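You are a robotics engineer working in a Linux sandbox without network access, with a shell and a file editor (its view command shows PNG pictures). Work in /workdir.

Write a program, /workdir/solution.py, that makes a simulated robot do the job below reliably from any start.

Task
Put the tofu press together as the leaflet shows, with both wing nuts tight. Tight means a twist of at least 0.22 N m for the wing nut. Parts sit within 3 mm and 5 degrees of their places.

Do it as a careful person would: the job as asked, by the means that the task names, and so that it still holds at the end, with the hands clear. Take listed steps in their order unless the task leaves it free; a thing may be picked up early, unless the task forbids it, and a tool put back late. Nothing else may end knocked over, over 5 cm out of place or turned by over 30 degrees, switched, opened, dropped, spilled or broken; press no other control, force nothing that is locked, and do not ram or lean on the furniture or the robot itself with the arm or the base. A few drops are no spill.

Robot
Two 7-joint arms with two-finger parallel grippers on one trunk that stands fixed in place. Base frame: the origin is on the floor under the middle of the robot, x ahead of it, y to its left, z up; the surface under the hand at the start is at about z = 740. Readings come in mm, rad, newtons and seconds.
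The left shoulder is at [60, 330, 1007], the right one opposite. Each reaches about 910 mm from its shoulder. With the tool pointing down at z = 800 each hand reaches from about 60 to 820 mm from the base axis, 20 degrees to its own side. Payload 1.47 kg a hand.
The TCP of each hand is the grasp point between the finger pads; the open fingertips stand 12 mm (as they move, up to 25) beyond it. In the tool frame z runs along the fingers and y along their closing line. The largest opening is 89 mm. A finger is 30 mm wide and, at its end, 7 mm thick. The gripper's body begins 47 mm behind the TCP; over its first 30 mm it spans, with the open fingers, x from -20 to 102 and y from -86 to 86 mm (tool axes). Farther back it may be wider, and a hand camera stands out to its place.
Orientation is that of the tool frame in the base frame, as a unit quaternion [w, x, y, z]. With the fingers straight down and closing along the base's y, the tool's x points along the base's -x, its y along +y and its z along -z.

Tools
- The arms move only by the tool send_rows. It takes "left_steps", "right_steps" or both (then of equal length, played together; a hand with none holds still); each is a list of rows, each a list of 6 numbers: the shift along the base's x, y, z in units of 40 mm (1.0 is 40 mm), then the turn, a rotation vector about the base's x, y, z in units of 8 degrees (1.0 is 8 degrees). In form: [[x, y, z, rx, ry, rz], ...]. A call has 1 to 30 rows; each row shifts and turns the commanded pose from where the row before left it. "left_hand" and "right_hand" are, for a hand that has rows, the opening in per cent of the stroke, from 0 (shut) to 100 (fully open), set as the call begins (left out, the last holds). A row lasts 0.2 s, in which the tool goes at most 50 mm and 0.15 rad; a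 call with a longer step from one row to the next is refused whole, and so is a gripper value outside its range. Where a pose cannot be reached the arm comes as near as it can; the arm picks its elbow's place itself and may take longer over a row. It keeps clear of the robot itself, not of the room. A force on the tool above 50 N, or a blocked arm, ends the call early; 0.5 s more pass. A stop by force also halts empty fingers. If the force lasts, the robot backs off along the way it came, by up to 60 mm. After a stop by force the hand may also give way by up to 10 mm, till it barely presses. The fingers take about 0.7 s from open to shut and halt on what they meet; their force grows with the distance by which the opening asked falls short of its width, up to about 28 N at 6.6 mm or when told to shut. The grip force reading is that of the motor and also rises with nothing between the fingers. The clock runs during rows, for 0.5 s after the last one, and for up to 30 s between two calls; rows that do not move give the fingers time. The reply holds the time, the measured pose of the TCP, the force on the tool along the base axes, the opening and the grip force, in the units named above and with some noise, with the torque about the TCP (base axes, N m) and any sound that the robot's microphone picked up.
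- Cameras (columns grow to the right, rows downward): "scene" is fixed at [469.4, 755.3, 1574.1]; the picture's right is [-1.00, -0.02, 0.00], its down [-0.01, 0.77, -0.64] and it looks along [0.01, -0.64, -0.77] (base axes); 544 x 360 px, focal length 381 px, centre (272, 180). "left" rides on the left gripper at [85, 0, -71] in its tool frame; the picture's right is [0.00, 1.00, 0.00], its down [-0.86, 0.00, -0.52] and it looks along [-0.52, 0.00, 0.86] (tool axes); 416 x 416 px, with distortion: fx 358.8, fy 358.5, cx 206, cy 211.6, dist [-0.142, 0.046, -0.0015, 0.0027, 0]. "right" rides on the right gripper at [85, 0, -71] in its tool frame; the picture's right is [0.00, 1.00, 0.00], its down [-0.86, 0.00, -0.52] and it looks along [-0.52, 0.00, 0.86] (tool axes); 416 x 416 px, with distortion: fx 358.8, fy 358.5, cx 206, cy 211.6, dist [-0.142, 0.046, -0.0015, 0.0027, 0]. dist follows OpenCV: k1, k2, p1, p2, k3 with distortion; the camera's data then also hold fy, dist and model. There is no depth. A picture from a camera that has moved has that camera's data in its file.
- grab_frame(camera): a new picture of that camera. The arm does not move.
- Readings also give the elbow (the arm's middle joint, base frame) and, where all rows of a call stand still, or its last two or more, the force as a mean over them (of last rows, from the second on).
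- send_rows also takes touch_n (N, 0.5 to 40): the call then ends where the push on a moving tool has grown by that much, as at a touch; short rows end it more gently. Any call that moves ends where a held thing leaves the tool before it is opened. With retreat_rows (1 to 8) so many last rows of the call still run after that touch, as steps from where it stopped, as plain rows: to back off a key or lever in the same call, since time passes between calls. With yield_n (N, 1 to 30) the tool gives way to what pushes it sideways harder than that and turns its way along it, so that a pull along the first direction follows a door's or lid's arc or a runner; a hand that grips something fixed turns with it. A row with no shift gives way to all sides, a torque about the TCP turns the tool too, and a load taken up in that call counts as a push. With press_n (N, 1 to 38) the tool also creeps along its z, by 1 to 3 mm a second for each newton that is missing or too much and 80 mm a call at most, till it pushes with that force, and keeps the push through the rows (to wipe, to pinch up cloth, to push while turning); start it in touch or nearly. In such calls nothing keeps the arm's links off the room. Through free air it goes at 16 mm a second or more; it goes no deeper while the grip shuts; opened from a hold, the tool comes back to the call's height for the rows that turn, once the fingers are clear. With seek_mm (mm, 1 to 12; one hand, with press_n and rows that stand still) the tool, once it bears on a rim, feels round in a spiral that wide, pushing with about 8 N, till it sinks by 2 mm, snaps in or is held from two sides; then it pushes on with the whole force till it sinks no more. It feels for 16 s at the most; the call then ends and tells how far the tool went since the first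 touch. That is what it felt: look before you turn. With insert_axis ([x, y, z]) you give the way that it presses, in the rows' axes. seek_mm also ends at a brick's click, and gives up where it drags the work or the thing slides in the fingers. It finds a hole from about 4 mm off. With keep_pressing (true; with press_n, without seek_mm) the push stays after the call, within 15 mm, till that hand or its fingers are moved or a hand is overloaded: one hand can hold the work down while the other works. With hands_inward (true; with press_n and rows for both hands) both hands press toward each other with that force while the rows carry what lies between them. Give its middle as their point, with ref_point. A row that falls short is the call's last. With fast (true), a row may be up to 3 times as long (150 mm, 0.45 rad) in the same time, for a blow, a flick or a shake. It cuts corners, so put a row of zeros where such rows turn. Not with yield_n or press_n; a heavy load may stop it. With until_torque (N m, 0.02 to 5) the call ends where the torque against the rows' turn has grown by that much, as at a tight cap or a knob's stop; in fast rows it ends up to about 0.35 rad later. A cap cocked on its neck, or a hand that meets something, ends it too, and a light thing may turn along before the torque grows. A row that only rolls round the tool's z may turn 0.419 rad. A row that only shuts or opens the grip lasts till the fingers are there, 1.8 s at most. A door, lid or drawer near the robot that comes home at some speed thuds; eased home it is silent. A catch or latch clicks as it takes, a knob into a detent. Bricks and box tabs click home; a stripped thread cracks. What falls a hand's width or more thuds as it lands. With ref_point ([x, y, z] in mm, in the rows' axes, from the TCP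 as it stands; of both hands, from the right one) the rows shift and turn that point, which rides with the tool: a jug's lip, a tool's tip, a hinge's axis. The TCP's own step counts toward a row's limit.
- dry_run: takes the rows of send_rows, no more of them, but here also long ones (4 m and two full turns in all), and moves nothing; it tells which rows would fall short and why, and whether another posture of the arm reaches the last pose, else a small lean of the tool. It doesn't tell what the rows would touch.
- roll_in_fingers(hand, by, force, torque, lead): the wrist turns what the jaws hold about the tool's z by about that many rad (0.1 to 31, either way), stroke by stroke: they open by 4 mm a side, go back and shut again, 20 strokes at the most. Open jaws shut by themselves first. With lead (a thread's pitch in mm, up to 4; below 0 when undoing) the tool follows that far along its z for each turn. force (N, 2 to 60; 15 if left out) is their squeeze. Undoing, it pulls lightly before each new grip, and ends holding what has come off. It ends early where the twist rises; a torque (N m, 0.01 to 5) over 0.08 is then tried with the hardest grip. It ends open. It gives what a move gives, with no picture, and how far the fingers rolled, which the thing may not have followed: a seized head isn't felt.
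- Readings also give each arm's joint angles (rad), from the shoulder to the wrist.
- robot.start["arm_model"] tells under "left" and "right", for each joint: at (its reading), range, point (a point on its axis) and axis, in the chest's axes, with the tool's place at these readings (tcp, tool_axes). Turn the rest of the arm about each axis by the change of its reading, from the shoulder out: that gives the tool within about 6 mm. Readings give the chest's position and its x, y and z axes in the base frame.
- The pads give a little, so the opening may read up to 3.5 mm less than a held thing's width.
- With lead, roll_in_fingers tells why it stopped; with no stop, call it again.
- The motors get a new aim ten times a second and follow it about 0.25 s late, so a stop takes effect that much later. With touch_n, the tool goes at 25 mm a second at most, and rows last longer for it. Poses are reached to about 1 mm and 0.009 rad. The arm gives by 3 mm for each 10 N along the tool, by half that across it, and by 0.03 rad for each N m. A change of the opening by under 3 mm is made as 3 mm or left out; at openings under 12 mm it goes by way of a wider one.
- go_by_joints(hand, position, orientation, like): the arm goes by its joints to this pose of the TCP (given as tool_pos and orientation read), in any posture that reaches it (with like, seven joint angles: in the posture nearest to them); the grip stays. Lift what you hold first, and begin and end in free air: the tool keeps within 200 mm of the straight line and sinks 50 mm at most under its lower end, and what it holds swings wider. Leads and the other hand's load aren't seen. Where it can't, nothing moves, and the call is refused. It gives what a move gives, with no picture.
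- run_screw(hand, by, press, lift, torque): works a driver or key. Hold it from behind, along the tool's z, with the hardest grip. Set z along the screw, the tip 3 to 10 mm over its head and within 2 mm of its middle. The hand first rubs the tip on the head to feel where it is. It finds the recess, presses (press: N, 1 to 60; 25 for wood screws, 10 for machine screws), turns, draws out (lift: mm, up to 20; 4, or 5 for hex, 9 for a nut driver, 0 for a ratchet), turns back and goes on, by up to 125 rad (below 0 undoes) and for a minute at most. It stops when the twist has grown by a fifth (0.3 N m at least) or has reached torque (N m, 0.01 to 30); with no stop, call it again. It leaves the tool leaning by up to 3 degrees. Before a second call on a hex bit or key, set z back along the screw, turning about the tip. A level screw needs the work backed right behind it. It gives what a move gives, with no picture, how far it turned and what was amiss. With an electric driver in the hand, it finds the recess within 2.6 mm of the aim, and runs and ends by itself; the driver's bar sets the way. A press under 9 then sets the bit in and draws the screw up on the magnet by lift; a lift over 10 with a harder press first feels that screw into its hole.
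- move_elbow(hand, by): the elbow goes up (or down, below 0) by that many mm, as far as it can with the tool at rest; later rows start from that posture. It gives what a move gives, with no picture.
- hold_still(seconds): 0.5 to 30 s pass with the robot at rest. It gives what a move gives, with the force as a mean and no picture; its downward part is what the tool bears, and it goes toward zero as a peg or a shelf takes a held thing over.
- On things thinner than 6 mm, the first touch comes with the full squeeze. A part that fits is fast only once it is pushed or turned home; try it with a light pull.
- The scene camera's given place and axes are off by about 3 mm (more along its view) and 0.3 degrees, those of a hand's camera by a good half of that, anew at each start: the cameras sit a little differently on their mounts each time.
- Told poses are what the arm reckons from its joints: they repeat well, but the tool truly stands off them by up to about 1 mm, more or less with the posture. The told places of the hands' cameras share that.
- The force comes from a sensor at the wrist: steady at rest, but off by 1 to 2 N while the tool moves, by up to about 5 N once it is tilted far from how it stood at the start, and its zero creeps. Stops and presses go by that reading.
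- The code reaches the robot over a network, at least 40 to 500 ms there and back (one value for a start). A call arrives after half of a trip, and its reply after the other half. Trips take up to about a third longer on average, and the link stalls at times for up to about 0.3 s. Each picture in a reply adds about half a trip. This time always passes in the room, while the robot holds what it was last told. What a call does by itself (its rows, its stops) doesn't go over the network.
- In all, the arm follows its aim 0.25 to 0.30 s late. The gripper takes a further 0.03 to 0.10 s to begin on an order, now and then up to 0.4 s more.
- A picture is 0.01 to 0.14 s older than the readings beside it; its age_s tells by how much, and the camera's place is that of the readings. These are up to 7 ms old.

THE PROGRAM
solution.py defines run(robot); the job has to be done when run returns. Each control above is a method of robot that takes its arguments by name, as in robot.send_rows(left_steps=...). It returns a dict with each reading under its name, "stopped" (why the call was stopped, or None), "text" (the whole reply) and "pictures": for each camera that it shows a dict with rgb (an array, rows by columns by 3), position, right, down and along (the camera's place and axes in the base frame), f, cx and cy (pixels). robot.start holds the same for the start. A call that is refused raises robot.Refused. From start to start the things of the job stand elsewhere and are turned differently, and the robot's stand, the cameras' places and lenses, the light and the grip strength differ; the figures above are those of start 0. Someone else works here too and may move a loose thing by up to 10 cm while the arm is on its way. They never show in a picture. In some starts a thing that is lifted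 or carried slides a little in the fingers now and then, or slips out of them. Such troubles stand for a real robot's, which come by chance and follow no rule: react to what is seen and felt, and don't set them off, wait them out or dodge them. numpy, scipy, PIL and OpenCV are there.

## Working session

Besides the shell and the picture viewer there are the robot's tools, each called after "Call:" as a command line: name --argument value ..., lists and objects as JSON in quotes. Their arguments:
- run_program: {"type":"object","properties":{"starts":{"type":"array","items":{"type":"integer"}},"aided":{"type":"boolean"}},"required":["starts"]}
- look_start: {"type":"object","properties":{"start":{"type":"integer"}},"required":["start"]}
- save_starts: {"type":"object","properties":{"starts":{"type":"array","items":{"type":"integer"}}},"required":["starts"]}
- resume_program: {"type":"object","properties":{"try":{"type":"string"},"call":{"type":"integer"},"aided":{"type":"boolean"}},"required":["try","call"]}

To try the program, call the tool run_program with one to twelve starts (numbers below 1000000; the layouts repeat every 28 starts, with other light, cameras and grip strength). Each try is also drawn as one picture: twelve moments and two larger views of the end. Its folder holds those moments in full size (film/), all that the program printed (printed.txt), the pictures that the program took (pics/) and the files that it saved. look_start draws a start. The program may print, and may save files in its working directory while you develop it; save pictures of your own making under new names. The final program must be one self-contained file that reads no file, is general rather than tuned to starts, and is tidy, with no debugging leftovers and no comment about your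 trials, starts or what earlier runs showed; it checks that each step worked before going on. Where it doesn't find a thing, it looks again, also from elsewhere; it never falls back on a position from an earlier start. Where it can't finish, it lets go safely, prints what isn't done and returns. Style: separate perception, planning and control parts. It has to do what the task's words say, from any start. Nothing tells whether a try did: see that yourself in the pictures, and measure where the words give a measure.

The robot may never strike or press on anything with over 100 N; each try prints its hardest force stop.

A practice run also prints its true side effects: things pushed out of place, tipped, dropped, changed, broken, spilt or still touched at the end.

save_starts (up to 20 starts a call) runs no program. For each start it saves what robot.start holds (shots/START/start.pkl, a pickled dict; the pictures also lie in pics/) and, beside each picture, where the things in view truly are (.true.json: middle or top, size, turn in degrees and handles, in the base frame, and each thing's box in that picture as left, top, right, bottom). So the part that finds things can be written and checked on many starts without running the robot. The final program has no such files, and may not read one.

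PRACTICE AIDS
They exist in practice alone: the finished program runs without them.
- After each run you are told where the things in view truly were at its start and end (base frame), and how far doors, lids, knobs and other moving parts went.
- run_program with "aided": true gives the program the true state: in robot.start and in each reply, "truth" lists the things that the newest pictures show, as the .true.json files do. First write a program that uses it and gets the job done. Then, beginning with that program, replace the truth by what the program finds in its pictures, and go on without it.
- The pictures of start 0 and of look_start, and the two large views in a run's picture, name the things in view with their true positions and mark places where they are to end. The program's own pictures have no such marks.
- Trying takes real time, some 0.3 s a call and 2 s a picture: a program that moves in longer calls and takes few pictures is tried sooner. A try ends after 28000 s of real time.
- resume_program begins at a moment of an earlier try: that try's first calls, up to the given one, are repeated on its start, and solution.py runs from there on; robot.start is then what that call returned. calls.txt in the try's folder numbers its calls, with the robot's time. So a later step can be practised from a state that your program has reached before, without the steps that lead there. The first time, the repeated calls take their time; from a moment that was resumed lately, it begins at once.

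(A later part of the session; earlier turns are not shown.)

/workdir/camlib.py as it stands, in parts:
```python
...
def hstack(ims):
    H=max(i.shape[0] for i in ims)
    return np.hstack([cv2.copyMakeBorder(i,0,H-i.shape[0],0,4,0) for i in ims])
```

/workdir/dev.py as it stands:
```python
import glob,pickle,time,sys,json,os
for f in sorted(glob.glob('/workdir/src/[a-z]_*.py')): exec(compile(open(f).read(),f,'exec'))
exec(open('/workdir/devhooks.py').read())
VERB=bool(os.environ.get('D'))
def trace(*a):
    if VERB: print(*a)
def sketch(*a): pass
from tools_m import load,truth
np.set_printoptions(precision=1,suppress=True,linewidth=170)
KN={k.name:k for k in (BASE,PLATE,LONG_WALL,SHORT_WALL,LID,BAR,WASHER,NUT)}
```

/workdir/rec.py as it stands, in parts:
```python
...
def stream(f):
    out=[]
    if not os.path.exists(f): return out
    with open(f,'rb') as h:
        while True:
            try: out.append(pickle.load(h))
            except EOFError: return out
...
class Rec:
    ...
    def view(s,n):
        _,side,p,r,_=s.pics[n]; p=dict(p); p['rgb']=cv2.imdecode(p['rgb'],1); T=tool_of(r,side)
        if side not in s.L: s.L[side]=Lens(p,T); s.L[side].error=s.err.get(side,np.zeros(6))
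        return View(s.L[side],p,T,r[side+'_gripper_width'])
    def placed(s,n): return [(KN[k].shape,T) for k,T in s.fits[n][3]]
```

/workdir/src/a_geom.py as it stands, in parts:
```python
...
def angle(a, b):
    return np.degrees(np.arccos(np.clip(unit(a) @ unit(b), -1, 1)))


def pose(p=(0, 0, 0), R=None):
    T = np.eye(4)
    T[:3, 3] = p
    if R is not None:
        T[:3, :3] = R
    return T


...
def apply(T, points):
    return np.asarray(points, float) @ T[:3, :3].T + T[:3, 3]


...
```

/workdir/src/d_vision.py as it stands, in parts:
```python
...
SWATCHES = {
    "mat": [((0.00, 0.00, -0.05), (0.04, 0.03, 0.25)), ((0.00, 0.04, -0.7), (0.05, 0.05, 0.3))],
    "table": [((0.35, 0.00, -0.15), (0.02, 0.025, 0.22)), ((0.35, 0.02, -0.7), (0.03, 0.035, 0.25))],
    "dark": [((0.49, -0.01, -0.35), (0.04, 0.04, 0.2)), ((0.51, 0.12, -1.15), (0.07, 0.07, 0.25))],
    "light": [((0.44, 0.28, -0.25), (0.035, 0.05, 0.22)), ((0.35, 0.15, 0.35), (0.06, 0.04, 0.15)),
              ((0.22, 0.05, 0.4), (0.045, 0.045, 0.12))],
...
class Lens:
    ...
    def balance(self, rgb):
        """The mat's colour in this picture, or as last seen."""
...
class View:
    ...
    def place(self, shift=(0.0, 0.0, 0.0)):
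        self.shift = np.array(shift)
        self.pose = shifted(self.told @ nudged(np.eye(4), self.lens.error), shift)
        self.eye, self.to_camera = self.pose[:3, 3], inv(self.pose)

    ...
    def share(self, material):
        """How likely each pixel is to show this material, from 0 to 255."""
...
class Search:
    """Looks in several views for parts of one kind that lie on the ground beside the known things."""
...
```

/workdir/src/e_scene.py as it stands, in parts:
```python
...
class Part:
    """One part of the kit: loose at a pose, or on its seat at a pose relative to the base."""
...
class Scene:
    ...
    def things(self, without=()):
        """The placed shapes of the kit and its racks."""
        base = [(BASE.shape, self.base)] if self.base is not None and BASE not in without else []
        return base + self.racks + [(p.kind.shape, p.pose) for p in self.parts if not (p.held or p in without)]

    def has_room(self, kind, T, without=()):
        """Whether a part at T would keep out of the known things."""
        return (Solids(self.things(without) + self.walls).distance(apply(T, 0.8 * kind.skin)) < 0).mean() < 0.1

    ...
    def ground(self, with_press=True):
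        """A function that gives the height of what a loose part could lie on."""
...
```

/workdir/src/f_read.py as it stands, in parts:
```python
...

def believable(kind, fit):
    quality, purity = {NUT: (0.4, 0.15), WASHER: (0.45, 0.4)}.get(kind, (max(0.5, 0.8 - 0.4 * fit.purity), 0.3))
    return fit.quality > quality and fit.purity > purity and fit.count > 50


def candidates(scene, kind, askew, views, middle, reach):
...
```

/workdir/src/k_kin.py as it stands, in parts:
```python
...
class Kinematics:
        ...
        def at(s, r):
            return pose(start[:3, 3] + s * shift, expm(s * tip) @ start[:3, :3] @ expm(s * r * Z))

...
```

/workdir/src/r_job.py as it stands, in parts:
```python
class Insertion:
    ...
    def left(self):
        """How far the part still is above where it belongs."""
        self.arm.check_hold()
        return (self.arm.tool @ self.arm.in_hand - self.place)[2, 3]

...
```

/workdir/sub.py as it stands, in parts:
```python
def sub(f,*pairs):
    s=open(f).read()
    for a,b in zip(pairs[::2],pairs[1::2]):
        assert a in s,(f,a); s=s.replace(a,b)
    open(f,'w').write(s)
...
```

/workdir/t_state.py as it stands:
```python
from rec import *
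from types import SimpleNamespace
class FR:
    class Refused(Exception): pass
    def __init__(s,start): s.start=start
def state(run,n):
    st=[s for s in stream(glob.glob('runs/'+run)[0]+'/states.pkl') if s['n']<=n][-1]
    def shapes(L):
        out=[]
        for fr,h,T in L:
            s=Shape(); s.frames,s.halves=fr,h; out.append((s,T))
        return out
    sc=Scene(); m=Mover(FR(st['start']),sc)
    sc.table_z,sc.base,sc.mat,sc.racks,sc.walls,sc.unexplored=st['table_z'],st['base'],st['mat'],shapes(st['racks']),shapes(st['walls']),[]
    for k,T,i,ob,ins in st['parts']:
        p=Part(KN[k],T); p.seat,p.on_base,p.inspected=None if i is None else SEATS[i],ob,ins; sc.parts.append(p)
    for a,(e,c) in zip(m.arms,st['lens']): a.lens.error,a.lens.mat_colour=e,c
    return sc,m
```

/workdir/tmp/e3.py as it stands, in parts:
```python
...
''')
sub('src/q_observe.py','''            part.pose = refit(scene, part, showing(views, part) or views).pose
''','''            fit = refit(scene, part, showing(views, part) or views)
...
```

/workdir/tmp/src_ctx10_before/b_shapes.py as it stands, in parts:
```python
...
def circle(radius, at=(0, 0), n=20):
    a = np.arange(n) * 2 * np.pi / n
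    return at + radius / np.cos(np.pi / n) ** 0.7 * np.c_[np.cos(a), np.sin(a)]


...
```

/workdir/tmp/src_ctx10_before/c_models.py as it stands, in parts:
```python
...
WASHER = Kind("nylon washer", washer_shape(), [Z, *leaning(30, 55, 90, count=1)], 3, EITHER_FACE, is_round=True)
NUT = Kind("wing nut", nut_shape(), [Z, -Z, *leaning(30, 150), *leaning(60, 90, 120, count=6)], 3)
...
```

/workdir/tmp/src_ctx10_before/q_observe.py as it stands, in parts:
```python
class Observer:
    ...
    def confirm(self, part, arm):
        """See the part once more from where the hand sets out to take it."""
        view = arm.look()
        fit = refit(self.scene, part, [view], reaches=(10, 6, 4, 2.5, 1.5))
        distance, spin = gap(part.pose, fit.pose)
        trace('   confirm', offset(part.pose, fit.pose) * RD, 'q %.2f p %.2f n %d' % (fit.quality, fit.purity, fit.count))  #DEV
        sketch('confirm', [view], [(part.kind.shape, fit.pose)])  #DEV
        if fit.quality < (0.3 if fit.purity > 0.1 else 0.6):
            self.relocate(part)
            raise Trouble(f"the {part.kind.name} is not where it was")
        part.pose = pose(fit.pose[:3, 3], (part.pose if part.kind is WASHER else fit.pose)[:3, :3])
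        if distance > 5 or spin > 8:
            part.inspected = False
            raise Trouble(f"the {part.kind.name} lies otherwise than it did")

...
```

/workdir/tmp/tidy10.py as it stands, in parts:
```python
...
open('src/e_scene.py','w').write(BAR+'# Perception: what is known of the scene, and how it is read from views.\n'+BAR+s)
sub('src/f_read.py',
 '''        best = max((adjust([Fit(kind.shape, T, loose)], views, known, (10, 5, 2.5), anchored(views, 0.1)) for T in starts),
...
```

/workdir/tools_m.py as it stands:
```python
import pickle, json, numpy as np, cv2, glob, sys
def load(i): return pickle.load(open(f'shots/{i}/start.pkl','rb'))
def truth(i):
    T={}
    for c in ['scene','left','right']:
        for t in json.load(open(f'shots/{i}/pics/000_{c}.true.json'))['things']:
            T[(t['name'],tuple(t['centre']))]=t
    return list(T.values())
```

```bash
cd /workdir && sed -n 123,177p runs/036_start123/trace.txt | cut -c1-220; ls runs/036_start123/ | grep "k0[345]"; sed -n 94,103p runs/036_start159/trace.txt | cut -c1-200
```

```text
280    seated? q 0.79 365 [0.1 -0.7 -0.0 -0.6 -0.0 -0.1]
288    inspect nylon washer [397.7 -305.3 757.7] ((0 0.81 0.75) (0 0.81 0.75) (0 0.80 0.75) (0 0.81 0.75))
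295    inspect nylon washer [377.2 215.3 751.5] ((89 0.67 0.37) (89 0.67 0.38) (55 0.33 0.20) (55 0.33 0.19))
302    guess nylon washer [378.0 215.0 751.0] q 0.61 p 0.41 n 188
302 TROUBLE the nylon washer is not where it was
304 nylon washer SEAT right cost 11.3 [397.7 -305.3 757.7] tilt 0.09 lean 0.09 0.03 w 24.5 skew 0 firm True to [549.4 -174.8 879.9] 0.03
308    confirm [0.0 -0.1 -0.0 0.0 -0.1 -1.7] q 0.77 p 0.66 n 65
310    at part [-0.7 -0.2 -0.2 -0.0 -0.0 0.3] False
311    gripped 23.2 24.5 (-0.10 0.10 0.20)
317    press q 0.73 [0.2 0.2 0.1 0.0 0.0 -0.0]
317    held q 0.47 74 [-0.5 -0.1 0.0 0.0 0.3 -0.0] 2
317    slid q 0.47 70 [-0.6 -0.1 0.0 -0.0 1.7 0.1]
320    press q 0.73 [-0.0 -0.1 -0.0 0.0 -0.0 -0.0]
320    held q 0.44 82 [0.2 -0.0 -0.5 -0.0 0.4 0.0] 2
320    slid q 0.45 82 [0.8 0.0 -1.2 -0.0 2.7 0.1]
326    left 1.8 [0.6 -0.7 -1.8 -0.0 -0.3 -0.1]
330    press q 0.73 [0.0 0.0 0.1 -0.0 -0.0 -0.0]
330    seated? q 0.68 120 [0.4 -0.0 -0.2 0.1 1.1 0.0]
338    review wing nut [392.0 -174.0 762.0] q 0.66 p 0.55 n 533
345    review wing nut [455.0 -349.0 765.0] q 0.79 p 0.56 n 555
345    review wing nut [395.0 -175.0 761.0] q 0.73 p 0.68 n 565
358    review wing nut [455.0 -350.0 765.0] q 0.76 p 0.60 n 581
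365    found nylon washer [377.0 214.0 751.0] q 0.61 p 0.60 n 162
372    inspect nylon washer [378.5 214.3 751.8] ((89 0.66 0.60) (89 0.66 0.60) (50 0.29 0.12) (46 0.23 0.31))
372 nylon washer DOWN right cost 42.1 [378.5 214.3 751.8] tilt 89.2 lean 37.5 9.0 w 24.5 skew 0 firm True to [476.1 248.9 765.2] 45.0
377    confirm [-2.5 0.3 0.0 -0.7 -6.4 -0.8] q 0.59 p -0.29 n 66
377    strayed right [-1.1 -0.8 2.2 1.9 -0.1 0.5 -1.4] [1.3 0.5 -0.1 1.9 -1.0 0.7 -0.8]
378    still strayed right [-1.6 -0.6 2.8 1.9 -0.8 0.6 -0.9]
389    guess nylon washer [378.0 215.0 751.0] q 0.58 p 0.34 n 189
389 TROUBLE the nylon washer is not where it was
398    review wing nut [393.0 -174.0 761.0] q 0.74 p 0.76 n 583
405    review wing nut [455.0 -349.0 765.0] q 0.78 p 0.70 n 582
405    review wing nut [395.0 -175.0 761.0] q 0.70 p 0.67 n 610
418    review wing nut [455.0 -350.0 765.0] q 0.80 p 0.60 n 566
425    found nylon washer [377.0 215.0 752.0] q 0.58 p 0.60 n 162
432    inspect nylon washer [378.5 214.4 751.6] ((89 0.67 0.59) (89 0.67 0.60) (51 0.29 0.11) (56 0.23 0.38))
432 nylon washer DOWN right cost 42.7 [378.5 214.4 751.6] tilt 89.1 lean 37.6 9.0 w 24.5 skew 0 firm True to [476.1 248.9 765.2] 45.0
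437    confirm [-1.7 1.0 0.3 -0.8 -6.4 -0.4] q 0.58 p -0.29 n 66
444    guess nylon washer [378.0 214.0 751.0] q 0.61 p 0.40 n 201
444 TROUBLE the nylon washer is not where it was
453    review wing nut [393.0 -174.0 761.0] q 0.74 p 0.77 n 559
460    review wing nut [455.0 -349.0 765.0] q 0.79 p 0.71 n 580
460    review wing nut [395.0 -175.0 762.0] q 0.70 p 0.46 n 606
464    strayed right [0.0 0.5 1.4 1.8 -0.8 1.3 -1.5] [1.2 0.1 -0.0 1.9 -0.2 1.1 -1.8]
474    review wing nut [455.0 -350.0 765.0] q 0.78 p 0.64 n 566
481    found nylon washer [379.0 214.0 752.0] q 0.63 p 0.47 n 189
488    inspect nylon washer [378.5 214.5 751.8] ((89 0.67 0.56) (89 0.67 0.56) (61 0.22 0.41) (62 0.22 0.43))
488 nylon washer DOWN right cost 41.7 [378.5 214.5 751.8] tilt 89.3 lean 37.3 9.0 w 24.5 skew 0 firm True to [476.1 248.9 765.2] 45.0
493    confirm [-1.2 0.6 0.2 -1.3 -6.1 0.3] q 0.61 p -0.09 n 66
495    at part [-0.3 -0.2 -0.1 -0.0 -0.2 0.2] False
496    gripped 24.8 24.5 (-0.50 0.10 0.10)
509    guess nylon washer [473.0 248.0 766.0] q 0.38 p 0.59 n 173
509    found nylon washer [472.0 246.0 757.0] q 0.80 p 0.77 n 195
517    inspect nylon washer [473.0 245.4 757.8] ((0 0.73 0.75) (0 0.73 0.74) (0 0.73 0.74) (25 0.36 0.63))
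517 nylon washer SEAT left cost 11.5 [473.0 245.4 757.8] tilt 0.04 lean 0.04 0.00 w 24.5 skew 0 firm True to [549.6 75.3 879.8] 0.00
k0302_review.jpg
k0308_confirm.jpg
k0317_align.jpg
k0320_align.jpg
k0330_seated.jpg
k0338_review.jpg
k0345_review.jpg
k0352_review.jpg
k0358_review.jpg
k0365_review.jpg
k0372_inspect.jpg
k0377_confirm.jpg
k0389_review.jpg
k0398_review.jpg
k0405_review.jpg
k0412_review.jpg
k0418_review.jpg
k0425_review.jpg
k0432_inspect.jpg
k0437_confirm.jpg
k0444_review.jpg
k0453_review.jpg
k0460_review.jpg
k0468_review.jpg
k0474_review.jpg
k0481_review.jpg
k0488_inspect.jpg
k0493_confirm.jpg
k0509_review.jpg
k0517_inspect.jpg
k0524_confirm.jpg
k0533_align.jpg
k0536_align.jpg
k0542_seated.jpg
k0550_inspect.jpg
k0556_inspect.jpg
k0558_confirm.jpg
k0569_align.jpg
k0572_align.jpg
k0585_seated.jpg
k0587_seated.jpg
198 pressing lid SEAT right cost 1.5 [451.1 -220.2 790.5] tilt 0.14 lean 0.14 0.01 w 20 skew 0 firm True to [449.7 110.3 821.1] 0.01
199    strayed right [-0.7 -0.3 1.7 2.4 -0.8 -0.0 -2.0] [1.0 0.0 0.0 2.3 -1.4 0.2 -1.5]
200    still strayed right [-0.8 -0.2 1.8 2.4 -1.1 0.0 -1.7]
207    confirm [-0.4 0.2 0.0 -0.0 -0.0 0.1] q 0.70 p 0.93 n 205
210    at part [0.3 -0.3 -0.3 0.1 0.3 -0.2] False
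211    gripped 0.00 20 (-0.20 -0.10 0.10)
211 TROUBLE the fingers closed to 0 mm on the pressing lid
221    inspect pressing lid [505.8 -188.5 790.5] ((0 0.05 -0.78) (0 0.74 0.91) (16 0.36 0.69) (17 0.21 0.54))
221 pressing lid SEAT right cost 2.2 [578.2 -264.2 790.5] tilt 0.05 lean 0.05 0.01 w 20 skew 0 firm True to [449.7 110.3 821.1] 0.01
224    confirm [-0.4 -0.0 -0.1 -0.1 0.0 0.0] q 0.73 p 0.93 n 206
```

```bash
cd /workdir && cat t_zoom.py; cat rec.py; python - <<'EOF'
import cv2,numpy as np
r='runs/036_start123/'
a=cv2.imread(r+'k0377_confirm.jpg'); b=cv2.imread(r+'k0493_confirm.jpg')
cv2.imwrite('tmp/m.png',np.hstack([a,b])[:, :][::1,::1])
EOF
```

```text
from rec import *
def zoom(v,placed,centre,half=80,sc=4,k=0):
    im=cv2.resize(v.image[...,::-1].astype(np.uint8),None,fx=sc,fy=sc,interpolation=cv2.INTER_CUBIC)
    for i,(sh,T) in enumerate(placed[:k+1]):
        m=EdgeMatch(sh,T,v,Solids(placed[:i]+placed[i+1:]),1.5)
        for u,s in zip(v.project(apply(T,m.local)),m.support): cv2.circle(im,tuple(((u+.5)*sc-.5).round().astype(int)),1,(255,0,0) if s>.5 else (0,0,255),-1)
    im=cv2.copyMakeBorder(im,*[half*sc]*4,0); c=np.clip(v.project(centre),0,479).astype(int)*sc
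    return im[c[1]:c[1]+2*half*sc,c[0]:c[0]+2*half*sc]
if __name__=='__main__':
    R=Rec(sys.argv[1]); half=int(sys.argv[2]); ims=[]
    for n in map(int,sys.argv[3:]):
        P=R.placed(n); ims.append(zoom(R.view(n),P,P[0][1][:3,3],half,max(1,320//half)))
    cv2.imwrite('tmp/m.png',np.hstack(ims))
from dev import *
def stream(f):
    out=[]
    if not os.path.exists(f): return out
    with open(f,'rb') as h:
        while True:
            try: out.append(pickle.load(h))
            except EOFError: return out
def tool_of(r,side):
    w,x,y,z=r[side+'_orientation']; return pose(r[side+'_tool_pos'],Rotation.from_quat([x,y,z,w]).as_matrix())
class Rec:
    def __init__(s,run):
        s.dir=glob.glob(f'runs/{run}')[0]; s.pics={r[0]:r for r in stream(s.dir+'/pictures.pkl')}; s.fits={r[0]:r for r in stream(s.dir+'/fits.pkl')}; s.L={}
        s.err={}
        for n,r in s.fits.items():
            if n in s.pics: s.err[s.pics[n][1]]=r[2][-1]
        for n in sorted(s.pics)[:13]: s.view(n)
    def view(s,n):
        _,side,p,r,_=s.pics[n]; p=dict(p); p['rgb']=cv2.imdecode(p['rgb'],1); T=tool_of(r,side)
        if side not in s.L: s.L[side]=Lens(p,T); s.L[side].error=s.err.get(side,np.zeros(6))
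        return View(s.L[side],p,T,r[side+'_gripper_width'])
    def placed(s,n): return [(KN[k].shape,T) for k,T in s.fits[n][3]]
```

View /workdir/tmp/m.png

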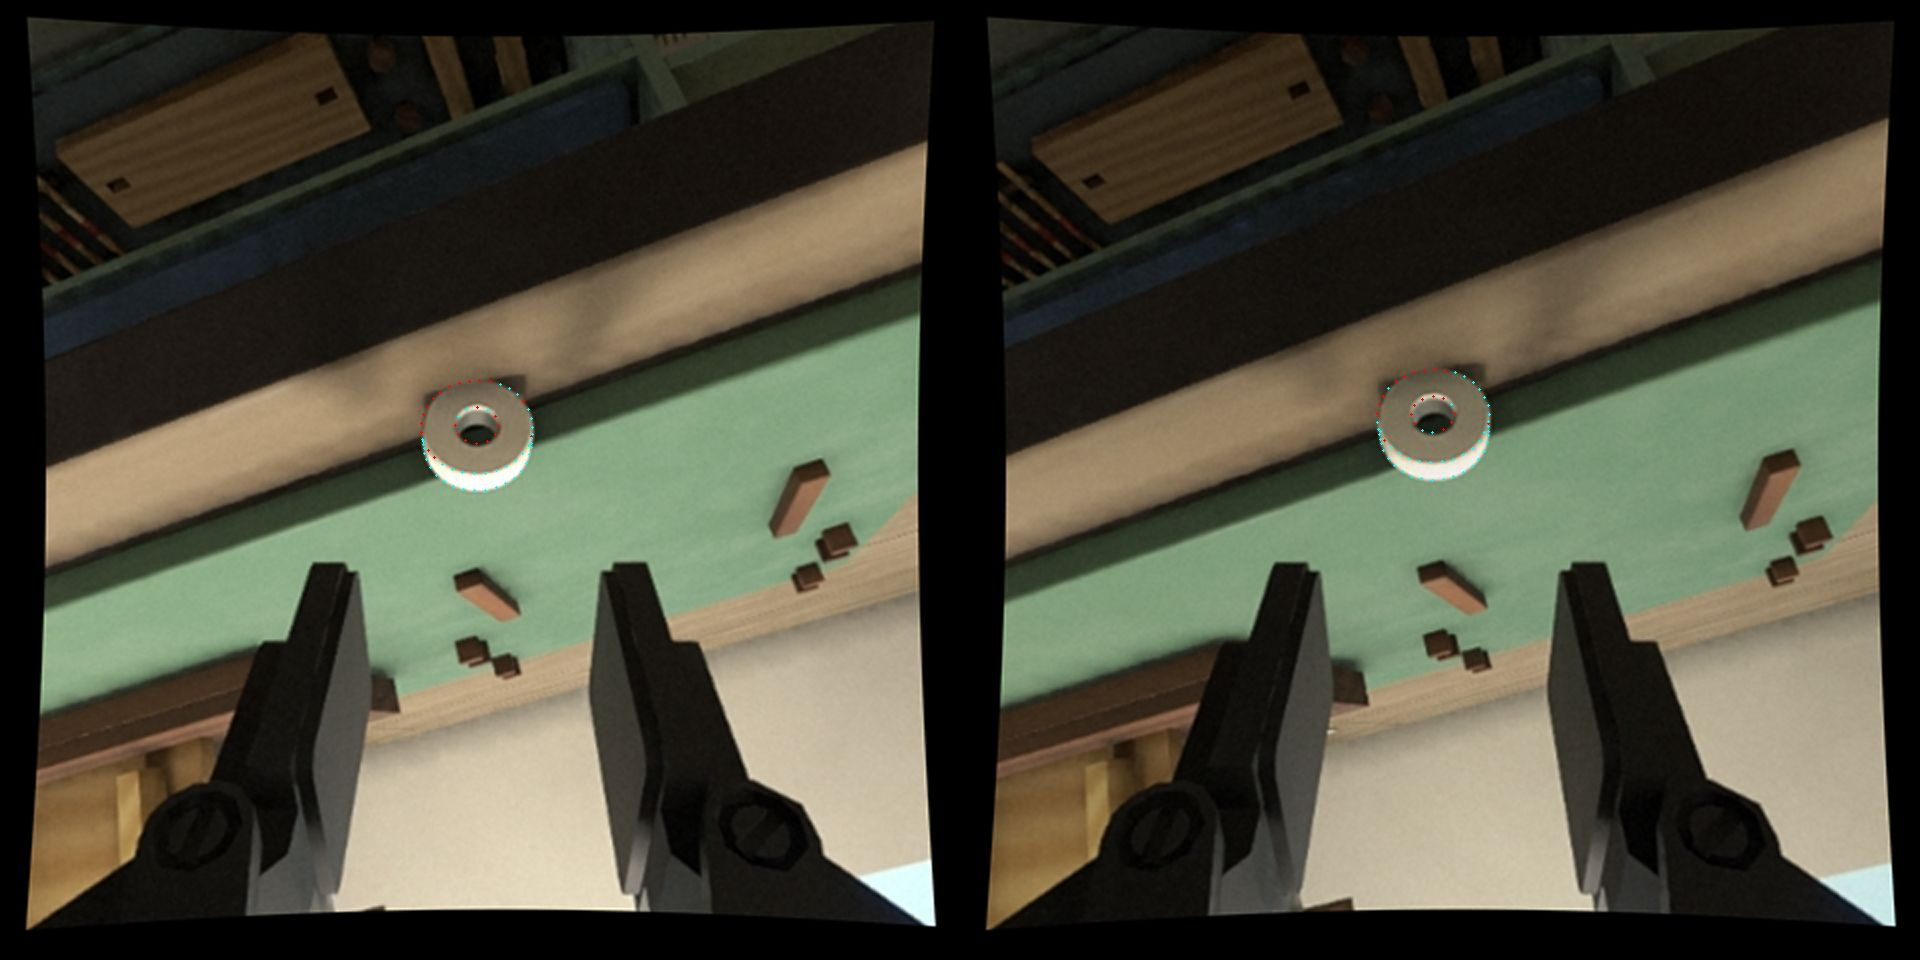

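```bash
cd /workdir && cat > tmp/w1.py <<'EOF'
from rec import *
R=Rec('036_start123')
for n in (377,493,295,294,293,302,301,300):
    v=R.view(n); T=R.placed(377)[0][1]
    logs = np.log((cv2.GaussianBlur(v.image, (0, 0), 0.7) + 4) / v.balance.astype(np.float32))
    tones = np.dstack([logs[..., 0] - logs[..., 1], logs[..., 1] - logs[..., 2], logs[..., 1]])
    s=np.sign((v.eye-T[:3,3])@T[:3,2])
    pts=apply(T,np.c_[circle(8.5,n=8),np.full(8,4*s)])
    print(n,'face',np.median(v.at(tones,pts),0).round(2),{m:int(np.mean(v.at(v.share(m),pts))) for m in SWATCHES})
    pts=np.array([[365,190,740],[365,240,740],[360,215,740]])
    print('   table',v.at(tones,pts).round(2).tolist())
EOF
PYTHONPATH=$PYTHONPATH:/workdir python tmp/w1.py
echo; grep -h "inspect nylon" runs/0[23]*/trace.txt | awk '{print}' | sed 's/.*\] ((//' | cut -d')' -f1 | awk '$1>15 && $1<165' | sort -k3 -n | head -30
echo; grep -h "confirm" runs/0[23]*/trace.txt | sed 's/.*q /q /' | awk '$4<0.15' | sort -k2 -n | tr '\n' ';'
```

```text
377 face [ 0.3 -0.  -0.3] {'mat': 0, 'table': 203, 'dark': 1, 'light': 0, 'brass': 0, 'white': 28, 'black': 18}
   table [[0.3499999940395355, 0.03999999910593033, -0.2199999988079071], [0.3499999940395355, 0.029999999329447746, -0.3499999940395355], [0.3700000047683716, 0.03999999910593033, -0.3400000035762787]]
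493 face [ 0.3 -0.  -0.3] {'mat': 0, 'table': 138, 'dark': 2, 'light': 0, 'brass': 0, 'white': 63, 'black': 46}
   table [[0.3499999940395355, 0.029999999329447746, -0.25999999046325684], [0.3499999940395355, 0.009999999776482582, -0.33000001311302185], [0.36000001430511475, 0.03999999910593033, -0.3700000047683716]]
295 face [ 0.3 -0.  -0.3] {'mat': 0, 'table': 225, 'dark': 1, 'light': 0, 'brass': 0, 'white': 14, 'black': 11}
   table [[0.36000001430511475, -0.0, 0.029999999329447746], [0.3499999940395355, -0.019999999552965164, -0.3100000023841858], [0.3799999952316284, 0.0, -0.18000000715255737]]

89 0.67 0.37
90 0.70 0.48
20 0.42 0.49
89 0.73 0.52
90 0.67 0.54
89 0.67 0.56
88 0.62 0.59
89 0.67 0.59
89 0.66 0.60
46 0.77 0.72
54 0.76 0.74
54 0.77 0.76
51 0.76 0.77
52 0.75 0.78
52 0.72 0.79
52 0.73 0.79
48 0.65 0.80

q 0.03 p 0.06 n 137;q 0.07 p -0.65 n 205;q 0.58 p -0.29 n 66;q 0.59 p -0.29 n 66;q 0.61 p -0.09 n 66;q 0.63 p 0.03 n 120;q 0.64 p -0.44 n 82;q 0.67 p 0.00 n 44;q 0.68 p -0.07 n 82;q 0.76 p -0.22 n 82;Traceback (most recent call last):
  File "/workdir/tmp/w1.py", line 4, in <module>
    v=R.view(n); T=R.placed(377)[0][1]
  File "/workdir/rec.py", line 19, in view
    _,side,p,r,_=s.pics[n]; p=dict(p); p['rgb']=cv2.imdecode(p['rgb'],1); T=tool_of(r,side)
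                 ~~~~~~^^^
KeyError: 294
```

```bash
cd /workdir && cat tmp/s13.py; cat dev.py; grep -h -B3 "is not where it was" runs/0[23]*/trace.txt | grep "confirm\|inspect\|TROUBLE" | cut -c1-150
```

```text
from t_state import *
import sys
# quality of all parts in survey views of some runs, and a fresh search
for run in sys.argv[1:]:
    R=Rec(run)
    sts=[]
    with open(f'runs/{run}/states.pkl','rb') as f:
        while True:
            try: sts.append(pickle.load(f))
            except EOFError: break
    n0=sts[0]['n']
    sc,m=state(run,n0)
    ns=[n for n in sorted(R.pics) if n<=n0][:13]
    V={n:R.view(n) for n in ns}
    for a in m.arms: R.L[a.side].error=a.lens.error
    for v in V.values(): v.place()
    side=[R.pics[n][1] for n in ns]
    right=[V[n] for n in ns[1:] if R.pics[n][1]=='right'][-6:]; left=[V[n] for n in ns[1:] if R.pics[n][1]=='left'][-6:]
    c=sc.base[:3,3]; old=sc.parts; sc.parts=[]; sc.racks=[]
    t0=time.process_time()
    read_parts(sc,[(right[-3:],c-300*Y,260),(left[-3:],c+300*Y,260),(right[-6:-3]+left[-6:-3],c,260)],Observer.SEARCH_ORDER)
    views=left+right
    s=''
    for p in sc.parts:
        F=refit(sc,p,showing(views,p) or views)
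        d=min([np.linalg.norm(o.pose[:3,3]-F.pose[:3,3]) for o in old if o.kind is p.kind] or [999])
        s+=' %s %.1f/%.2f/%.2f'%(p.kind.name.split()[p.kind.name.endswith('wall')-1][:3],d,F.quality,F.purity)
    print(run,len(old),len(sc.parts),'%.0fs'%(time.process_time()-t0),s,flush=True)
import glob,pickle,time,sys,json,os
for f in sorted(glob.glob('/workdir/src/[a-z]_*.py')): exec(compile(open(f).read(),f,'exec'))
exec(open('/workdir/devhooks.py').read())
VERB=bool(os.environ.get('D'))
def trace(*a):
    if VERB: print(*a)
def sketch(*a): pass
from tools_m import load,truth
np.set_printoptions(precision=1,suppress=True,linewidth=170)
KN={k.name:k for k in (BASE,PLATE,LONG_WALL,SHORT_WALL,LID,BAR,WASHER,NUT)}
191 TROUBLE the short wall is not where it was
196    confirm [-0.2 -0.1 -0.0 -0.0 0.3 -0.0] q 0.76 p -0.22 n 82
203 TROUBLE the short wall is not where it was
216 TROUBLE the short wall is not where it was
418    confirm [1.1 1.4 0.4 3.0 6.4 -0.5] q 0.28 p 0.39 n 155
425 TROUBLE the wing nut is not where it was
237 TROUBLE the pressing lid is not where it was
548 TROUBLE the wing nut is not where it was
279 TROUBLE the press bar is not where it was
496 TROUBLE the pressing lid is not where it was
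288    inspect nylon washer [397.7 -305.3 757.7] ((0 0.81 0.75) (0 0.81 0.75) (0 0.80 0.75) (0 0.81 0.75))
295    inspect nylon washer [377.2 215.3 751.5] ((89 0.67 0.37) (89 0.67 0.38) (55 0.33 0.20) (55 0.33 0.19))
302 TROUBLE the nylon washer is not where it was
389 TROUBLE the nylon washer is not where it was
437    confirm [-1.7 1.0 0.3 -0.8 -6.4 -0.4] q 0.58 p -0.29 n 66
444 TROUBLE the nylon washer is not where it was
245    confirm [4.0 1.3 -0.1 0.1 0.1 -4.2] q 0.07 p -0.65 n 205
251 TROUBLE the pressing lid is not where it was
```

```bash
cd /workdir && cat t_state.py; cat > tmp/w2.py <<'EOF'
from t_state import *
import sys
for run in sys.argv[1:]:
    R=Rec(run); sts=stream(f'runs/{run}/states.pkl')
    if not sts: continue
    n0=sts[0]['n']
    groups=[]
    ns=[n for n in sorted(R.pics) if n<=n0][:13]
    right=[n for n in ns[1:] if R.pics[n][1]=='right'][-6:]; left=[n for n in ns[1:] if R.pics[n][1]=='left'][-6:]
    groups+=[(n0,right[-3:],-300,260),(n0,left[-3:],300,260),(n0,right[-6:-3]+left[-6:-3],0,260)]
    for n,f in sorted(R.fits.items()):
        if f[1]=='review' and n>n0:
            groups.append((max(s['n'] for s in sts if s['n']<=n),[k for k in sorted(R.pics) if k<=n][-3:],None,200))
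    for n,ks,dy,reach in groups[:9]:
        sc,m=state(run,n)
        V=[R.view(k) for k in ks]
        for a in m.arms:
            if a.side in R.L: R.L[a.side].error=a.lens.error
        for v in V: v.place()
        ws=[p.pose[:3,3] for s in sts for k,T,i,ob,ins in s['parts'] if k=='nylon washer' for p in [Part(WASHER,T)]]
        sc.parts=[p for p in sc.parts if p.kind is not WASHER or p.seat]
        if dy is None:
            v=V[0]; d=v.pose[:3,2]; c=v.eye+d*(754-v.eye[2])/d[2]
        else: c=sc.base[:3,3]+dy*Y
        s=Search(WASHER,V,sc.things()+sc.walls,sc.ground())
        for f in s.run(c[:2]-reach,c[:2]+reach,10):
            d=min(np.linalg.norm(w-f.pose[:3,3]) for w in ws)
            if f.quality>0.4 and (d>6 or f.purity<0.45):
                print(run,n,ks[-1],'FALSE' if d>6 else 'true',f.pose[:3,3],'d %.0f tilt %.0f q %.2f p %.2f n %d'%(d,angle(f.pose[:3,2],Z),f.quality,f.purity,f.count),'room' if sc.has_room(WASHER,f.pose) else 'noroom',flush=True)
EOF
RUNS=($(ls runs | grep "^0\(2[4-9]\|3[3-6]\)")); echo ${RUNS[@]}; H=$((${#RUNS[@]}/2)); (PYTHONPATH=$PYTHONPATH:/workdir timeout 560 python tmp/w2.py ${RUNS[@]:0:$H} > tmp/w2a.txt 2>&1 &  PYTHONPATH=$PYTHONPATH:/workdir timeout 560 python tmp/w2.py ${RUNS[@]:$H} > tmp/w2b.txt 2>&1; wait); cat tmp/w2a.txt tmp/w2b.txt | cut -c1-150
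```

```text
from rec import *
from types import SimpleNamespace
class FR:
    class Refused(Exception): pass
    def __init__(s,start): s.start=start
def state(run,n):
    st=[s for s in stream(glob.glob('runs/'+run)[0]+'/states.pkl') if s['n']<=n][-1]
    def shapes(L):
        out=[]
        for fr,h,T in L:
            s=Shape(); s.frames,s.halves=fr,h; out.append((s,T))
        return out
    sc=Scene(); m=Mover(FR(st['start']),sc)
    sc.table_z,sc.base,sc.mat,sc.racks,sc.walls,sc.unexplored=st['table_z'],st['base'],st['mat'],shapes(st['racks']),shapes(st['walls']),[]
    for k,T,i,ob,ins in st['parts']:
        p=Part(KN[k],T); p.seat,p.on_base,p.inspected=None if i is None else SEATS[i],ob,ins; sc.parts.append(p)
    for a,(e,c) in zip(m.arms,st['lens']): a.lens.error,a.lens.mat_colour=e,c
    return sc,m
024_start117 025_start114 025_start139 026_start116 026_start121 026_start122 027_start113 027_start119 027_start132 028_start132 029_start133 029_start136 029_start160 033_start118 033_start125 033_start188 034_start128 034_start137 034_start138 035_start129 035_start135 035_start156 036_start123 036_start148 036_start159
024_start117 50 27 FALSE [415.  193.9 750. ] d 7 tilt 35 q 0.44 p 0.66 n 222 room
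024_start117 50 27 FALSE [414.6 193.7 749.4] d 6 tilt 34 q 0.43 p 0.71 n 199 room
024_start117 50 27 FALSE [414.8 193.6 750. ] d 7 tilt 38 q 0.43 p 0.69 n 189 room
024_start117 205 216 FALSE [ 839.1 -273.5  746.6] d 404 tilt 32 q 0.53 p 0.81 n 73 room
024_start117 205 216 FALSE [ 839.1 -272.2  746.6] d 403 tilt 31 q 0.53 p 0.81 n 76 room
024_start117 205 216 FALSE [ 837.  -283.9  748.4] d 410 tilt 31 q 0.42 p 0.80 n 87 room
025_start114 29 23 FALSE [456.7 143.2 753.8] d 11 tilt 53 q 0.53 p 0.75 n 67 room
025_start114 29 23 FALSE [533.5 234.8 764.9] d 14 tilt 59 q 0.43 p 0.47 n 67 room
025_start139 144 16 FALSE [606.3 -43.9 765.5] d 9 tilt 49 q 0.53 p 0.46 n 131 room
025_start139 144 29 FALSE [395.  209.2 764.8] d 8 tilt 52 q 0.41 p 0.57 n 191 room
025_start139 144 29 FALSE [395.  209.1 765. ] d 8 tilt 52 q 0.41 p 0.55 n 192 room
025_start139 144 29 FALSE [394.7 209.1 764.6] d 7 tilt 55 q 0.40 p 0.55 n 195 room
025_start139 390 390 FALSE [397.3 210.8 763.1] d 7 tilt 30 q 0.50 p 0.48 n 43 room
025_start139 390 390 FALSE [394.9 209.2 764.8] d 8 tilt 53 q 0.49 p 0.68 n 34 room
027_start113 30 24 FALSE [317.7 409.1 764.4] d 13 tilt 62 q 0.49 p 0.70 n 134 room
027_start119 33 27 true [ 326.8 -249.5  750.5] d 1 tilt 85 q 0.62 p 0.23 n 124 room
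027_start119 33 27 FALSE [ 654.8 -249.8  763.4] d 21 tilt 43 q 0.51 p 0.40 n 40 room
029_start133 30 17 true [278.  -61.7 749.4] d 5 tilt 47 q 0.58 p 0.44 n 40 room
029_start133 30 17 FALSE [275.6 -51.7 747.6] d 15 tilt 42 q 0.55 p 0.49 n 40 room
029_start133 30 17 FALSE [275.5 -51.4 747.4] d 15 tilt 41 q 0.55 p 0.48 n 40 room
029_start133 30 17 FALSE [275.6 -51.5 747.5] d 15 tilt 41 q 0.54 p 0.51 n 40 room
029_start133 30 17 FALSE [288.1 -79.  761.4] d 18 tilt 36 q 0.48 p 0.27 n 55 room
029_start133 30 17 FALSE [266.8 -46.2 750.7] d 24 tilt 46 q 0.42 p 0.16 n 67 room
029_start133 30 17 FALSE [267.  -44.2 750.8] d 25 tilt 52 q 0.42 p 0.23 n 68 room
029_start133 30 30 FALSE [300.8  33.5 764.3] d 14 tilt 55 q 0.49 p 0.62 n 67 room
029_start133 30 30 FALSE [300.2  30.9 763.4] d 11 tilt 42 q 0.45 p 0.73 n 67 room
029_start133 30 30 FALSE [299.9  30.5 763.5] d 11 tilt 51 q 0.44 p 0.67 n 67 room
029_start133 30 30 FALSE [298.9  29.5 763.2] d 10 tilt 51 q 0.42 p 0.70 n 67 room
029_start136 29 16 FALSE [ 631.2 -360.4  749.7] d 425 tilt 75 q 0.48 p 0.48 n 40 room
029_start136 29 16 FALSE [ 232.5 -101.   758.4] d 8 tilt 31 q 0.40 p 0.31 n 158 room
029_start136 29 23 FALSE [592.2 131.  749.3] d 7 tilt 38 q 0.45 p 0.56 n 289 room
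029_start136 523 523 FALSE [ 628.4 -345.7  753.1] d 411 tilt 56 q 0.46 p 0.60 n 28 noroom
029_start160 29 23 true [477.8  92.9 745.5] d 2 tilt 4 q 0.60 p 0.31 n 132 room
033_start118 31 25 FALSE [326.6  91.3 743.4] d 235 tilt 1 q 0.68 p 0.49 n 400 room
033_start118 31 25 FALSE [326.4  91.5 747.6] d 233 tilt 25 q 0.43 p 0.77 n 402 room
033_start118 31 25 FALSE [326.4  91.5 747.7] d 233 tilt 25 q 0.43 p 0.77 n 400 room
033_start118 31 25 FALSE [326.4  91.5 747.7] d 233 tilt 25 q 0.43 p 0.76 n 400 room
033_start118 31 25 FALSE [326.4  91.5 747.7] d 233 tilt 25 q 0.43 p 0.77 n 402 room
033_start118 313 320 FALSE [325.9  91.3 743.2] d 236 tilt 3 q 0.74 p 0.58 n 199 room
033_start118 313 320 FALSE [325.9  91.3 743.2] d 236 tilt 3 q 0.74 p 0.58 n 199 room
033_start118 313 320 FALSE [326.   91.3 746.5] d 234 tilt 20 q 0.53 p 0.73 n 196 room
033_start118 313 320 FALSE [326.   91.3 746.6] d 234 tilt 20 q 0.53 p 0.75 n 196 room
033_start118 313 320 FALSE [326.   91.3 746.5] d 234 tilt 20 q 0.52 p 0.74 n 196 room
033_start118 313 320 FALSE [325.6  91.1 746.9] d 234 tilt 23 q 0.52 p 0.78 n 198 room
033_start118 313 320 FALSE [325.8  91.4 746.3] d 234 tilt 19 q 0.52 p 0.69 n 197 room
033_start118 313 320 FALSE [325.7  91.2 747. ] d 234 tilt 23 q 0.51 p 0.79 n 199 room
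033_start188 29 23 FALSE [477.1  94.1 753.3] d 10 tilt 52 q 0.44 p 0.46 n 99 room
034_start128 32 19 FALSE [ 810.2 -236.4  750.5] d 349 tilt 58 q 0.48 p 0.58 n 107 room
034_start128 32 19 FALSE [ 806.6 -254.1  750. ] d 366 tilt 58 q 0.48 p 0.61 n 107 room
034_start128 32 19 FALSE [ 805.3 -258.6  750.4] d 368 tilt 58 q 0.48 p 0.62 n 104 room
034_start128 32 32 FALSE [706.2 134.5 765.8] d 42 tilt 57 q 0.47 p 0.27 n 67 room
034_start128 32 32 FALSE [706.1 134.5 765.9] d 42 tilt 57 q 0.47 p 0.31 n 67 room
034_start128 32 32 FALSE [706.  134.9 766. ] d 43 tilt 56 q 0.46 p 0.32 n 67 room
035_start135 32 32 FALSE [350.7 204.  761. ] d 8 tilt 2 q 0.69 p 0.59 n 54 room
035_start135 32 32 FALSE [349.  203.1 761.3] d 7 tilt 11 q 0.66 p 0.64 n 49 room
035_start135 32 32 FALSE [351.3 202.9 760.7] d 7 tilt 5 q 0.63 p 0.54 n 57 room
035_start135 32 32 FALSE [349.8 207.  764.8] d 12 tilt 63 q 0.49 p 0.63 n 48 room
035_start135 32 32 FALSE [350.5 205.2 765.2] d 11 tilt 55 q 0.42 p 0.68 n 48 room
035_start156 29 16 FALSE [ 810.6 -235.2  749.6] d 349 tilt 60 q 0.50 p 0.66 n 107 room
035_start156 29 16 FALSE [ 806.8 -251.4  749.9] d 364 tilt 59 q 0.50 p 0.65 n 107 room
035_start156 29 29 FALSE [707.1 135.6 765. ] d 42 tilt 56 q 0.45 p 0.39 n 67 room
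035_start156 29 29 FALSE [707.1 135.8 765.1] d 43 tilt 56 q 0.44 p 0.41 n 67 room
035_start156 29 23 FALSE [723.8 103.2 749.5] d 6 tilt 27 q 0.47 p 0.80 n 387 room
035_start156 29 23 FALSE [723.8 103.2 749.6] d 6 tilt 28 q 0.47 p 0.81 n 387 room
035_start156 29 23 FALSE [723.8 103.2 749.6] d 6 tilt 28 q 0.47 p 0.81 n 387 room
035_start156 29 23 FALSE [723.8 103.2 749.5] d 6 tilt 27 q 0.47 p 0.81 n 389 room
035_start156 29 23 FALSE [723.8 103.2 749.5] d 6 tilt 27 q 0.46 p 0.81 n 387 room
035_start156 29 23 FALSE [723.8 103.2 749.5] d 6 tilt 28 q 0.46 p 0.81 n 388 room
035_start156 29 23 FALSE [723.8 103.2 749.5] d 6 tilt 28 q 0.46 p 0.81 n 388 room
036_start123 280 302 true [378.  214.6 750.1] d 2 tilt 89 q 0.61 p 0.38 n 188 room
036_start123 330 352 true [377.1 215.2 750.7] d 2 tilt 89 q 0.66 p 0.34 n 201 room
036_start123 330 352 true [376.9 215.3 750.6] d 2 tilt 51 q 0.47 p 0.23 n 173 room
036_start123 330 352 true [376.9 215.2 750.5] d 2 tilt 51 q 0.47 p 0.24 n 173 room
036_start123 330 352 true [375.6 215.4 751.9] d 3 tilt 50 q 0.45 p 0.23 n 198 room
036_start123 330 352 true [379.1 214.6 752. ] d 1 tilt 45 q 0.40 p 0.18 n 200 room
036_start148 496 496 FALSE [ 681.3 -394.3  748.2] d 415 tilt 41 q 0.53 p 0.70 n 54 room
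036_start148 496 496 FALSE [ 679.  -393.9  750.4] d 412 tilt 43 q 0.51 p 0.71 n 55 room
036_start148 496 496 FALSE [ 677.6 -417.8  750.7] d 430 tilt 45 q 0.51 p 0.69 n 40 room
036_start148 496 496 FALSE [ 678.4 -395.1  750.4] d 413 tilt 47 q 0.44 p 0.72 n 56 room
036_start148 496 496 FALSE [ 678.3 -394.5  750.7] d 412 tilt 48 q 0.43 p 0.72 n 55 room
036_start159 288 288 FALSE [728.9  50.6 751.6] d 306 tilt 56 q 0.47 p 0.35 n 40 room
036_start159 288 288 FALSE [729.   44.1 751.1] d 306 tilt 56 q 0.46 p 0.38 n 40 room
036_start159 288 288 FALSE [727.5  23.9 751.4] d 304 tilt 56 q 0.44 p 0.36 n 40 room
036_start159 288 288 FALSE [727.5  23.9 751.4] d 304 tilt 56 q 0.44 p 0.36 n 40 room
036_start159 288 288 FALSE [726.4   8.5 751.6] d 304 tilt 56 q 0.44 p 0.32 n 40 room
```

```bash
cd /workdir && python - <<'EOF'
from sub import sub
sub('src/f_read.py',
'''def believable(kind, fit):
    quality, purity = {NUT: (0.4, 0.15), WASHER: (0.45, 0.4)}.get(kind, (max(0.5, 0.8 - 0.4 * fit.purity), 0.3))
''','''def believable(kind, fit):
    """Whether edges and colour bear a fit out; a washer's shaded face takes on the table's colour."""
    small = {NUT: (0.4, 0.15), WASHER: (0.45 if fit.purity > 0.4 else 0.56, 0.15)}
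    quality, purity = small.get(kind, (max(0.5, 0.8 - 0.4 * fit.purity), 0.3))
''')
sub('src/q_observe.py','(0.3 if fit.purity > 0.1 else 0.6)','(0.3 if fit.purity > 0.1 else 0.45)')
EOF
python build.py dev
```

```text
2754 lines
```

Call:
run_program --starts '[151,127,115]'

```text
start 151: the program ran to its end; ended at 1551 s after 752 calls; force stops 0; side effects: none; picture: runs/037_start151/film.png
truly, at the start (base frame, mm): drain plate middle [505.0, 245.0, 765.0], turned -90.0 degrees; long wall middle [595.0, 245.0, 788.0], turned -90.0 degrees; long wall middle [675.0, 245.0, 788.0], turned -90.0 degrees; short wall middle [525.0, -295.0, 780.0], turned -90.0 degrees; short wall middle [600.0, -295.0, 780.0], turned -90.0 degrees; short wall middle [675.0, -295.0, 780.0], turned -90.0 degrees; pressing lid middle [442.0, -445.0, 791.0], turned -108.0 degrees; pressing lid middle [592.0, -492.0, 786.0], turned -172.0 degrees; press bar middle [675.0, -50.0, 763.0], turned -90.0 degrees; nylon washer middle [378.0, 215.0, 752.0], turned -105.0 degrees; nylon washer middle [398.0, -306.0, 758.0], turned 104.0 degrees; wing nut middle [392.0, -174.0, 762.0], turned 9.0 degrees; wing nut middle [455.0, -350.0, 765.0], turned -90.0 degrees; press base middle [550.0, -50.0, 823.0], turned -90.0 degrees; tofu press board middle [550.0, -50.0, 753.0], turned -90.0 degrees
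truly, at the end (base frame, mm): drain plate middle [550.0, -50.0, 780.0], turned 89.0 degrees; long wall middle [515.0, -50.0, 802.0], turned 89.0 degrees; long wall middle [585.0, -51.0, 802.0], turned 89.0 degrees; short wall middle [550.0, -50.0, 810.0], turned -1.0 degrees; short wall middle [551.0, 28.0, 810.0], turned 179.0 degrees; short wall middle [549.0, -128.0, 810.0], turned -1.0 degrees; pressing lid middle [549.0, -89.0, 821.0], turned 90.0 degrees; pressing lid middle [551.0, -11.0, 821.0], turned -91.0 degrees; press bar middle [550.0, -49.0, 867.0], turned 89.0 degrees; nylon washer middle [551.0, 75.0, 879.0], turned 12.0 degrees; nylon washer middle [547.0, -175.0, 881.0], turned 13.0 degrees; wing nut middle [551.0, 75.0, 894.0], turned -114.0 degrees; wing nut middle [548.0, -175.0, 896.0], turned 36.0 degrees
Trying again: the nylon washer has slipped out.
Trying again: send_rows was refused: row 1 steps farther than a row can; nothing moved.
The press is together and tight.

start 127: the program ran to its end; ended at 1849 s after 819 calls; force stops 0; side effects: none; picture: runs/037_start127/film.png
truly, at the start (base frame, mm): drain plate middle [405.0, 395.0, 765.0], turned -90.0 degrees; long wall middle [495.0, 395.0, 788.0], turned -90.0 degrees; long wall middle [575.0, 395.0, 788.0], turned -90.0 degrees; short wall middle [425.0, -145.0, 780.0], turned -90.0 degrees; short wall middle [500.0, -145.0, 780.0], turned -90.0 degrees; short wall middle [575.0, -145.0, 780.0], turned -90.0 degrees; pressing lid middle [511.0, -288.0, 791.0], turned -35.0 degrees; pressing lid middle [333.0, -283.0, 791.0], turned -87.0 degrees; press bar middle [575.0, 100.0, 763.0], turned -90.0 degrees; nylon washer middle [328.0, 42.0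, 758.0], turned -118.0 degrees; nylon washer middle [270.0, -143.0, 744.0], turned 22.0 degrees; wing nut middle [309.0, -221.0, 762.0], turned -149.0 degrees; wing nut middle [355.0, -200.0, 765.0], turned -90.0 degrees; press base middle [450.0, 100.0, 823.0], turned -90.0 degrees; tofu press board middle [450.0, 100.0, 753.0], turned -90.0 degrees
truly, at the end (base frame, mm): drain plate middle [450.0, 99.0, 780.0], turned -90.0 degrees; long wall middle [416.0, 99.0, 802.0], turned -90.0 degrees; long wall middle [486.0, 99.0, 802.0], turned -90.0 degrees; short wall middle [451.0, 100.0, 810.0], turned 0.0 degrees; short wall middle [451.0, 178.0, 810.0], turned -180.0 degrees; short wall middle [451.0, 22.0, 810.0], turned -180.0 degrees; pressing lid middle [451.0, 60.0, 821.0], turned 90.0 degrees; pressing lid middle [451.0, 139.0, 821.0], turned -89.0 degrees; press bar middle [451.0, 99.0, 867.0], turned 90.0 degrees; nylon washer middle [451.0, 224.0, 880.0], turned -22.0 degrees; nylon washer middle [450.0, -25.0, 880.0], turned -52.0 degrees; wing nut middle [451.0, -25.0, 895.0], turned -123.0 degrees; wing nut middle [450.0, 225.0, 895.0], turned 37.0 degrees; tofu press leaflet middle [757.0, -233.0, 873.0], turned -90.0 degrees
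Trying again: the wing nut has slipped out.
The press is together and tight.

start 115: the program ran to its end; ended at 1549 s after 717 calls; force stops 0; side effects: none; picture: runs/037_start115/film.png
truly, at the start (base frame, mm): drain plate middle [505.0, 245.0, 765.0], turned -90.0 degrees; long wall middle [595.0, 245.0, 788.0], turned -90.0 degrees; long wall middle [675.0, 245.0, 788.0], turned -90.0 degrees; short wall middle [525.0, -295.0, 780.0], turned -90.0 degrees; short wall middle [600.0, -295.0, 780.0], turned -90.0 degrees; short wall middle [675.0, -295.0, 780.0], turned -90.0 degrees; pressing lid middle [473.0, -444.0, 791.0], turned -11.0 degrees; pressing lid middle [687.0, -440.0, 791.0], turned 103.0 degrees; press bar middle [675.0, -50.0, 763.0], turned -90.0 degrees; nylon washer middle [397.0, -60.0, 758.0], turned 174.0 degrees; nylon washer middle [411.0, 124.0, 758.0], turned 34.0 degrees; wing nut middle [596.0, -417.0, 762.0], turned 45.0 degrees; wing nut middle [455.0, -350.0, 765.0], turned -90.0 degrees; press base middle [550.0, -50.0, 823.0], turned -90.0 degrees; tofu press board middle [550.0, -50.0, 753.0], turned -90.0 degrees
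truly, at the end (base frame, mm): long wall middle [515.0, -51.0, 802.0], turned -90.0 degrees; long wall middle [585.0, -50.0, 802.0], turned -90.0 degrees; short wall middle [550.0, -50.0, 810.0], turned 0.0 degrees; short wall middle [550.0, 28.0, 810.0], turned -180.0 degrees; short wall middle [551.0, -128.0, 810.0], turned -180.0 degrees; pressing lid middle [550.0, -90.0, 821.0], turned 90.0 degrees; pressing lid middle [550.0, -11.0, 821.0], turned -90.0 degrees; press bar middle [550.0, -50.0, 867.0], turned 90.0 degrees; nylon washer middle [550.0, -175.0, 880.0], turned -99.0 degrees; nylon washer middle [549.0, 74.0, 880.0], turned -53.0 degrees; wing nut middle [549.0, 74.0, 895.0], turned -70.0 degrees; wing nut middle [550.0, -176.0, 895.0], turned 80.0 degrees
Trying again: the wing nut has slipped out.
The press is together and tight.
```

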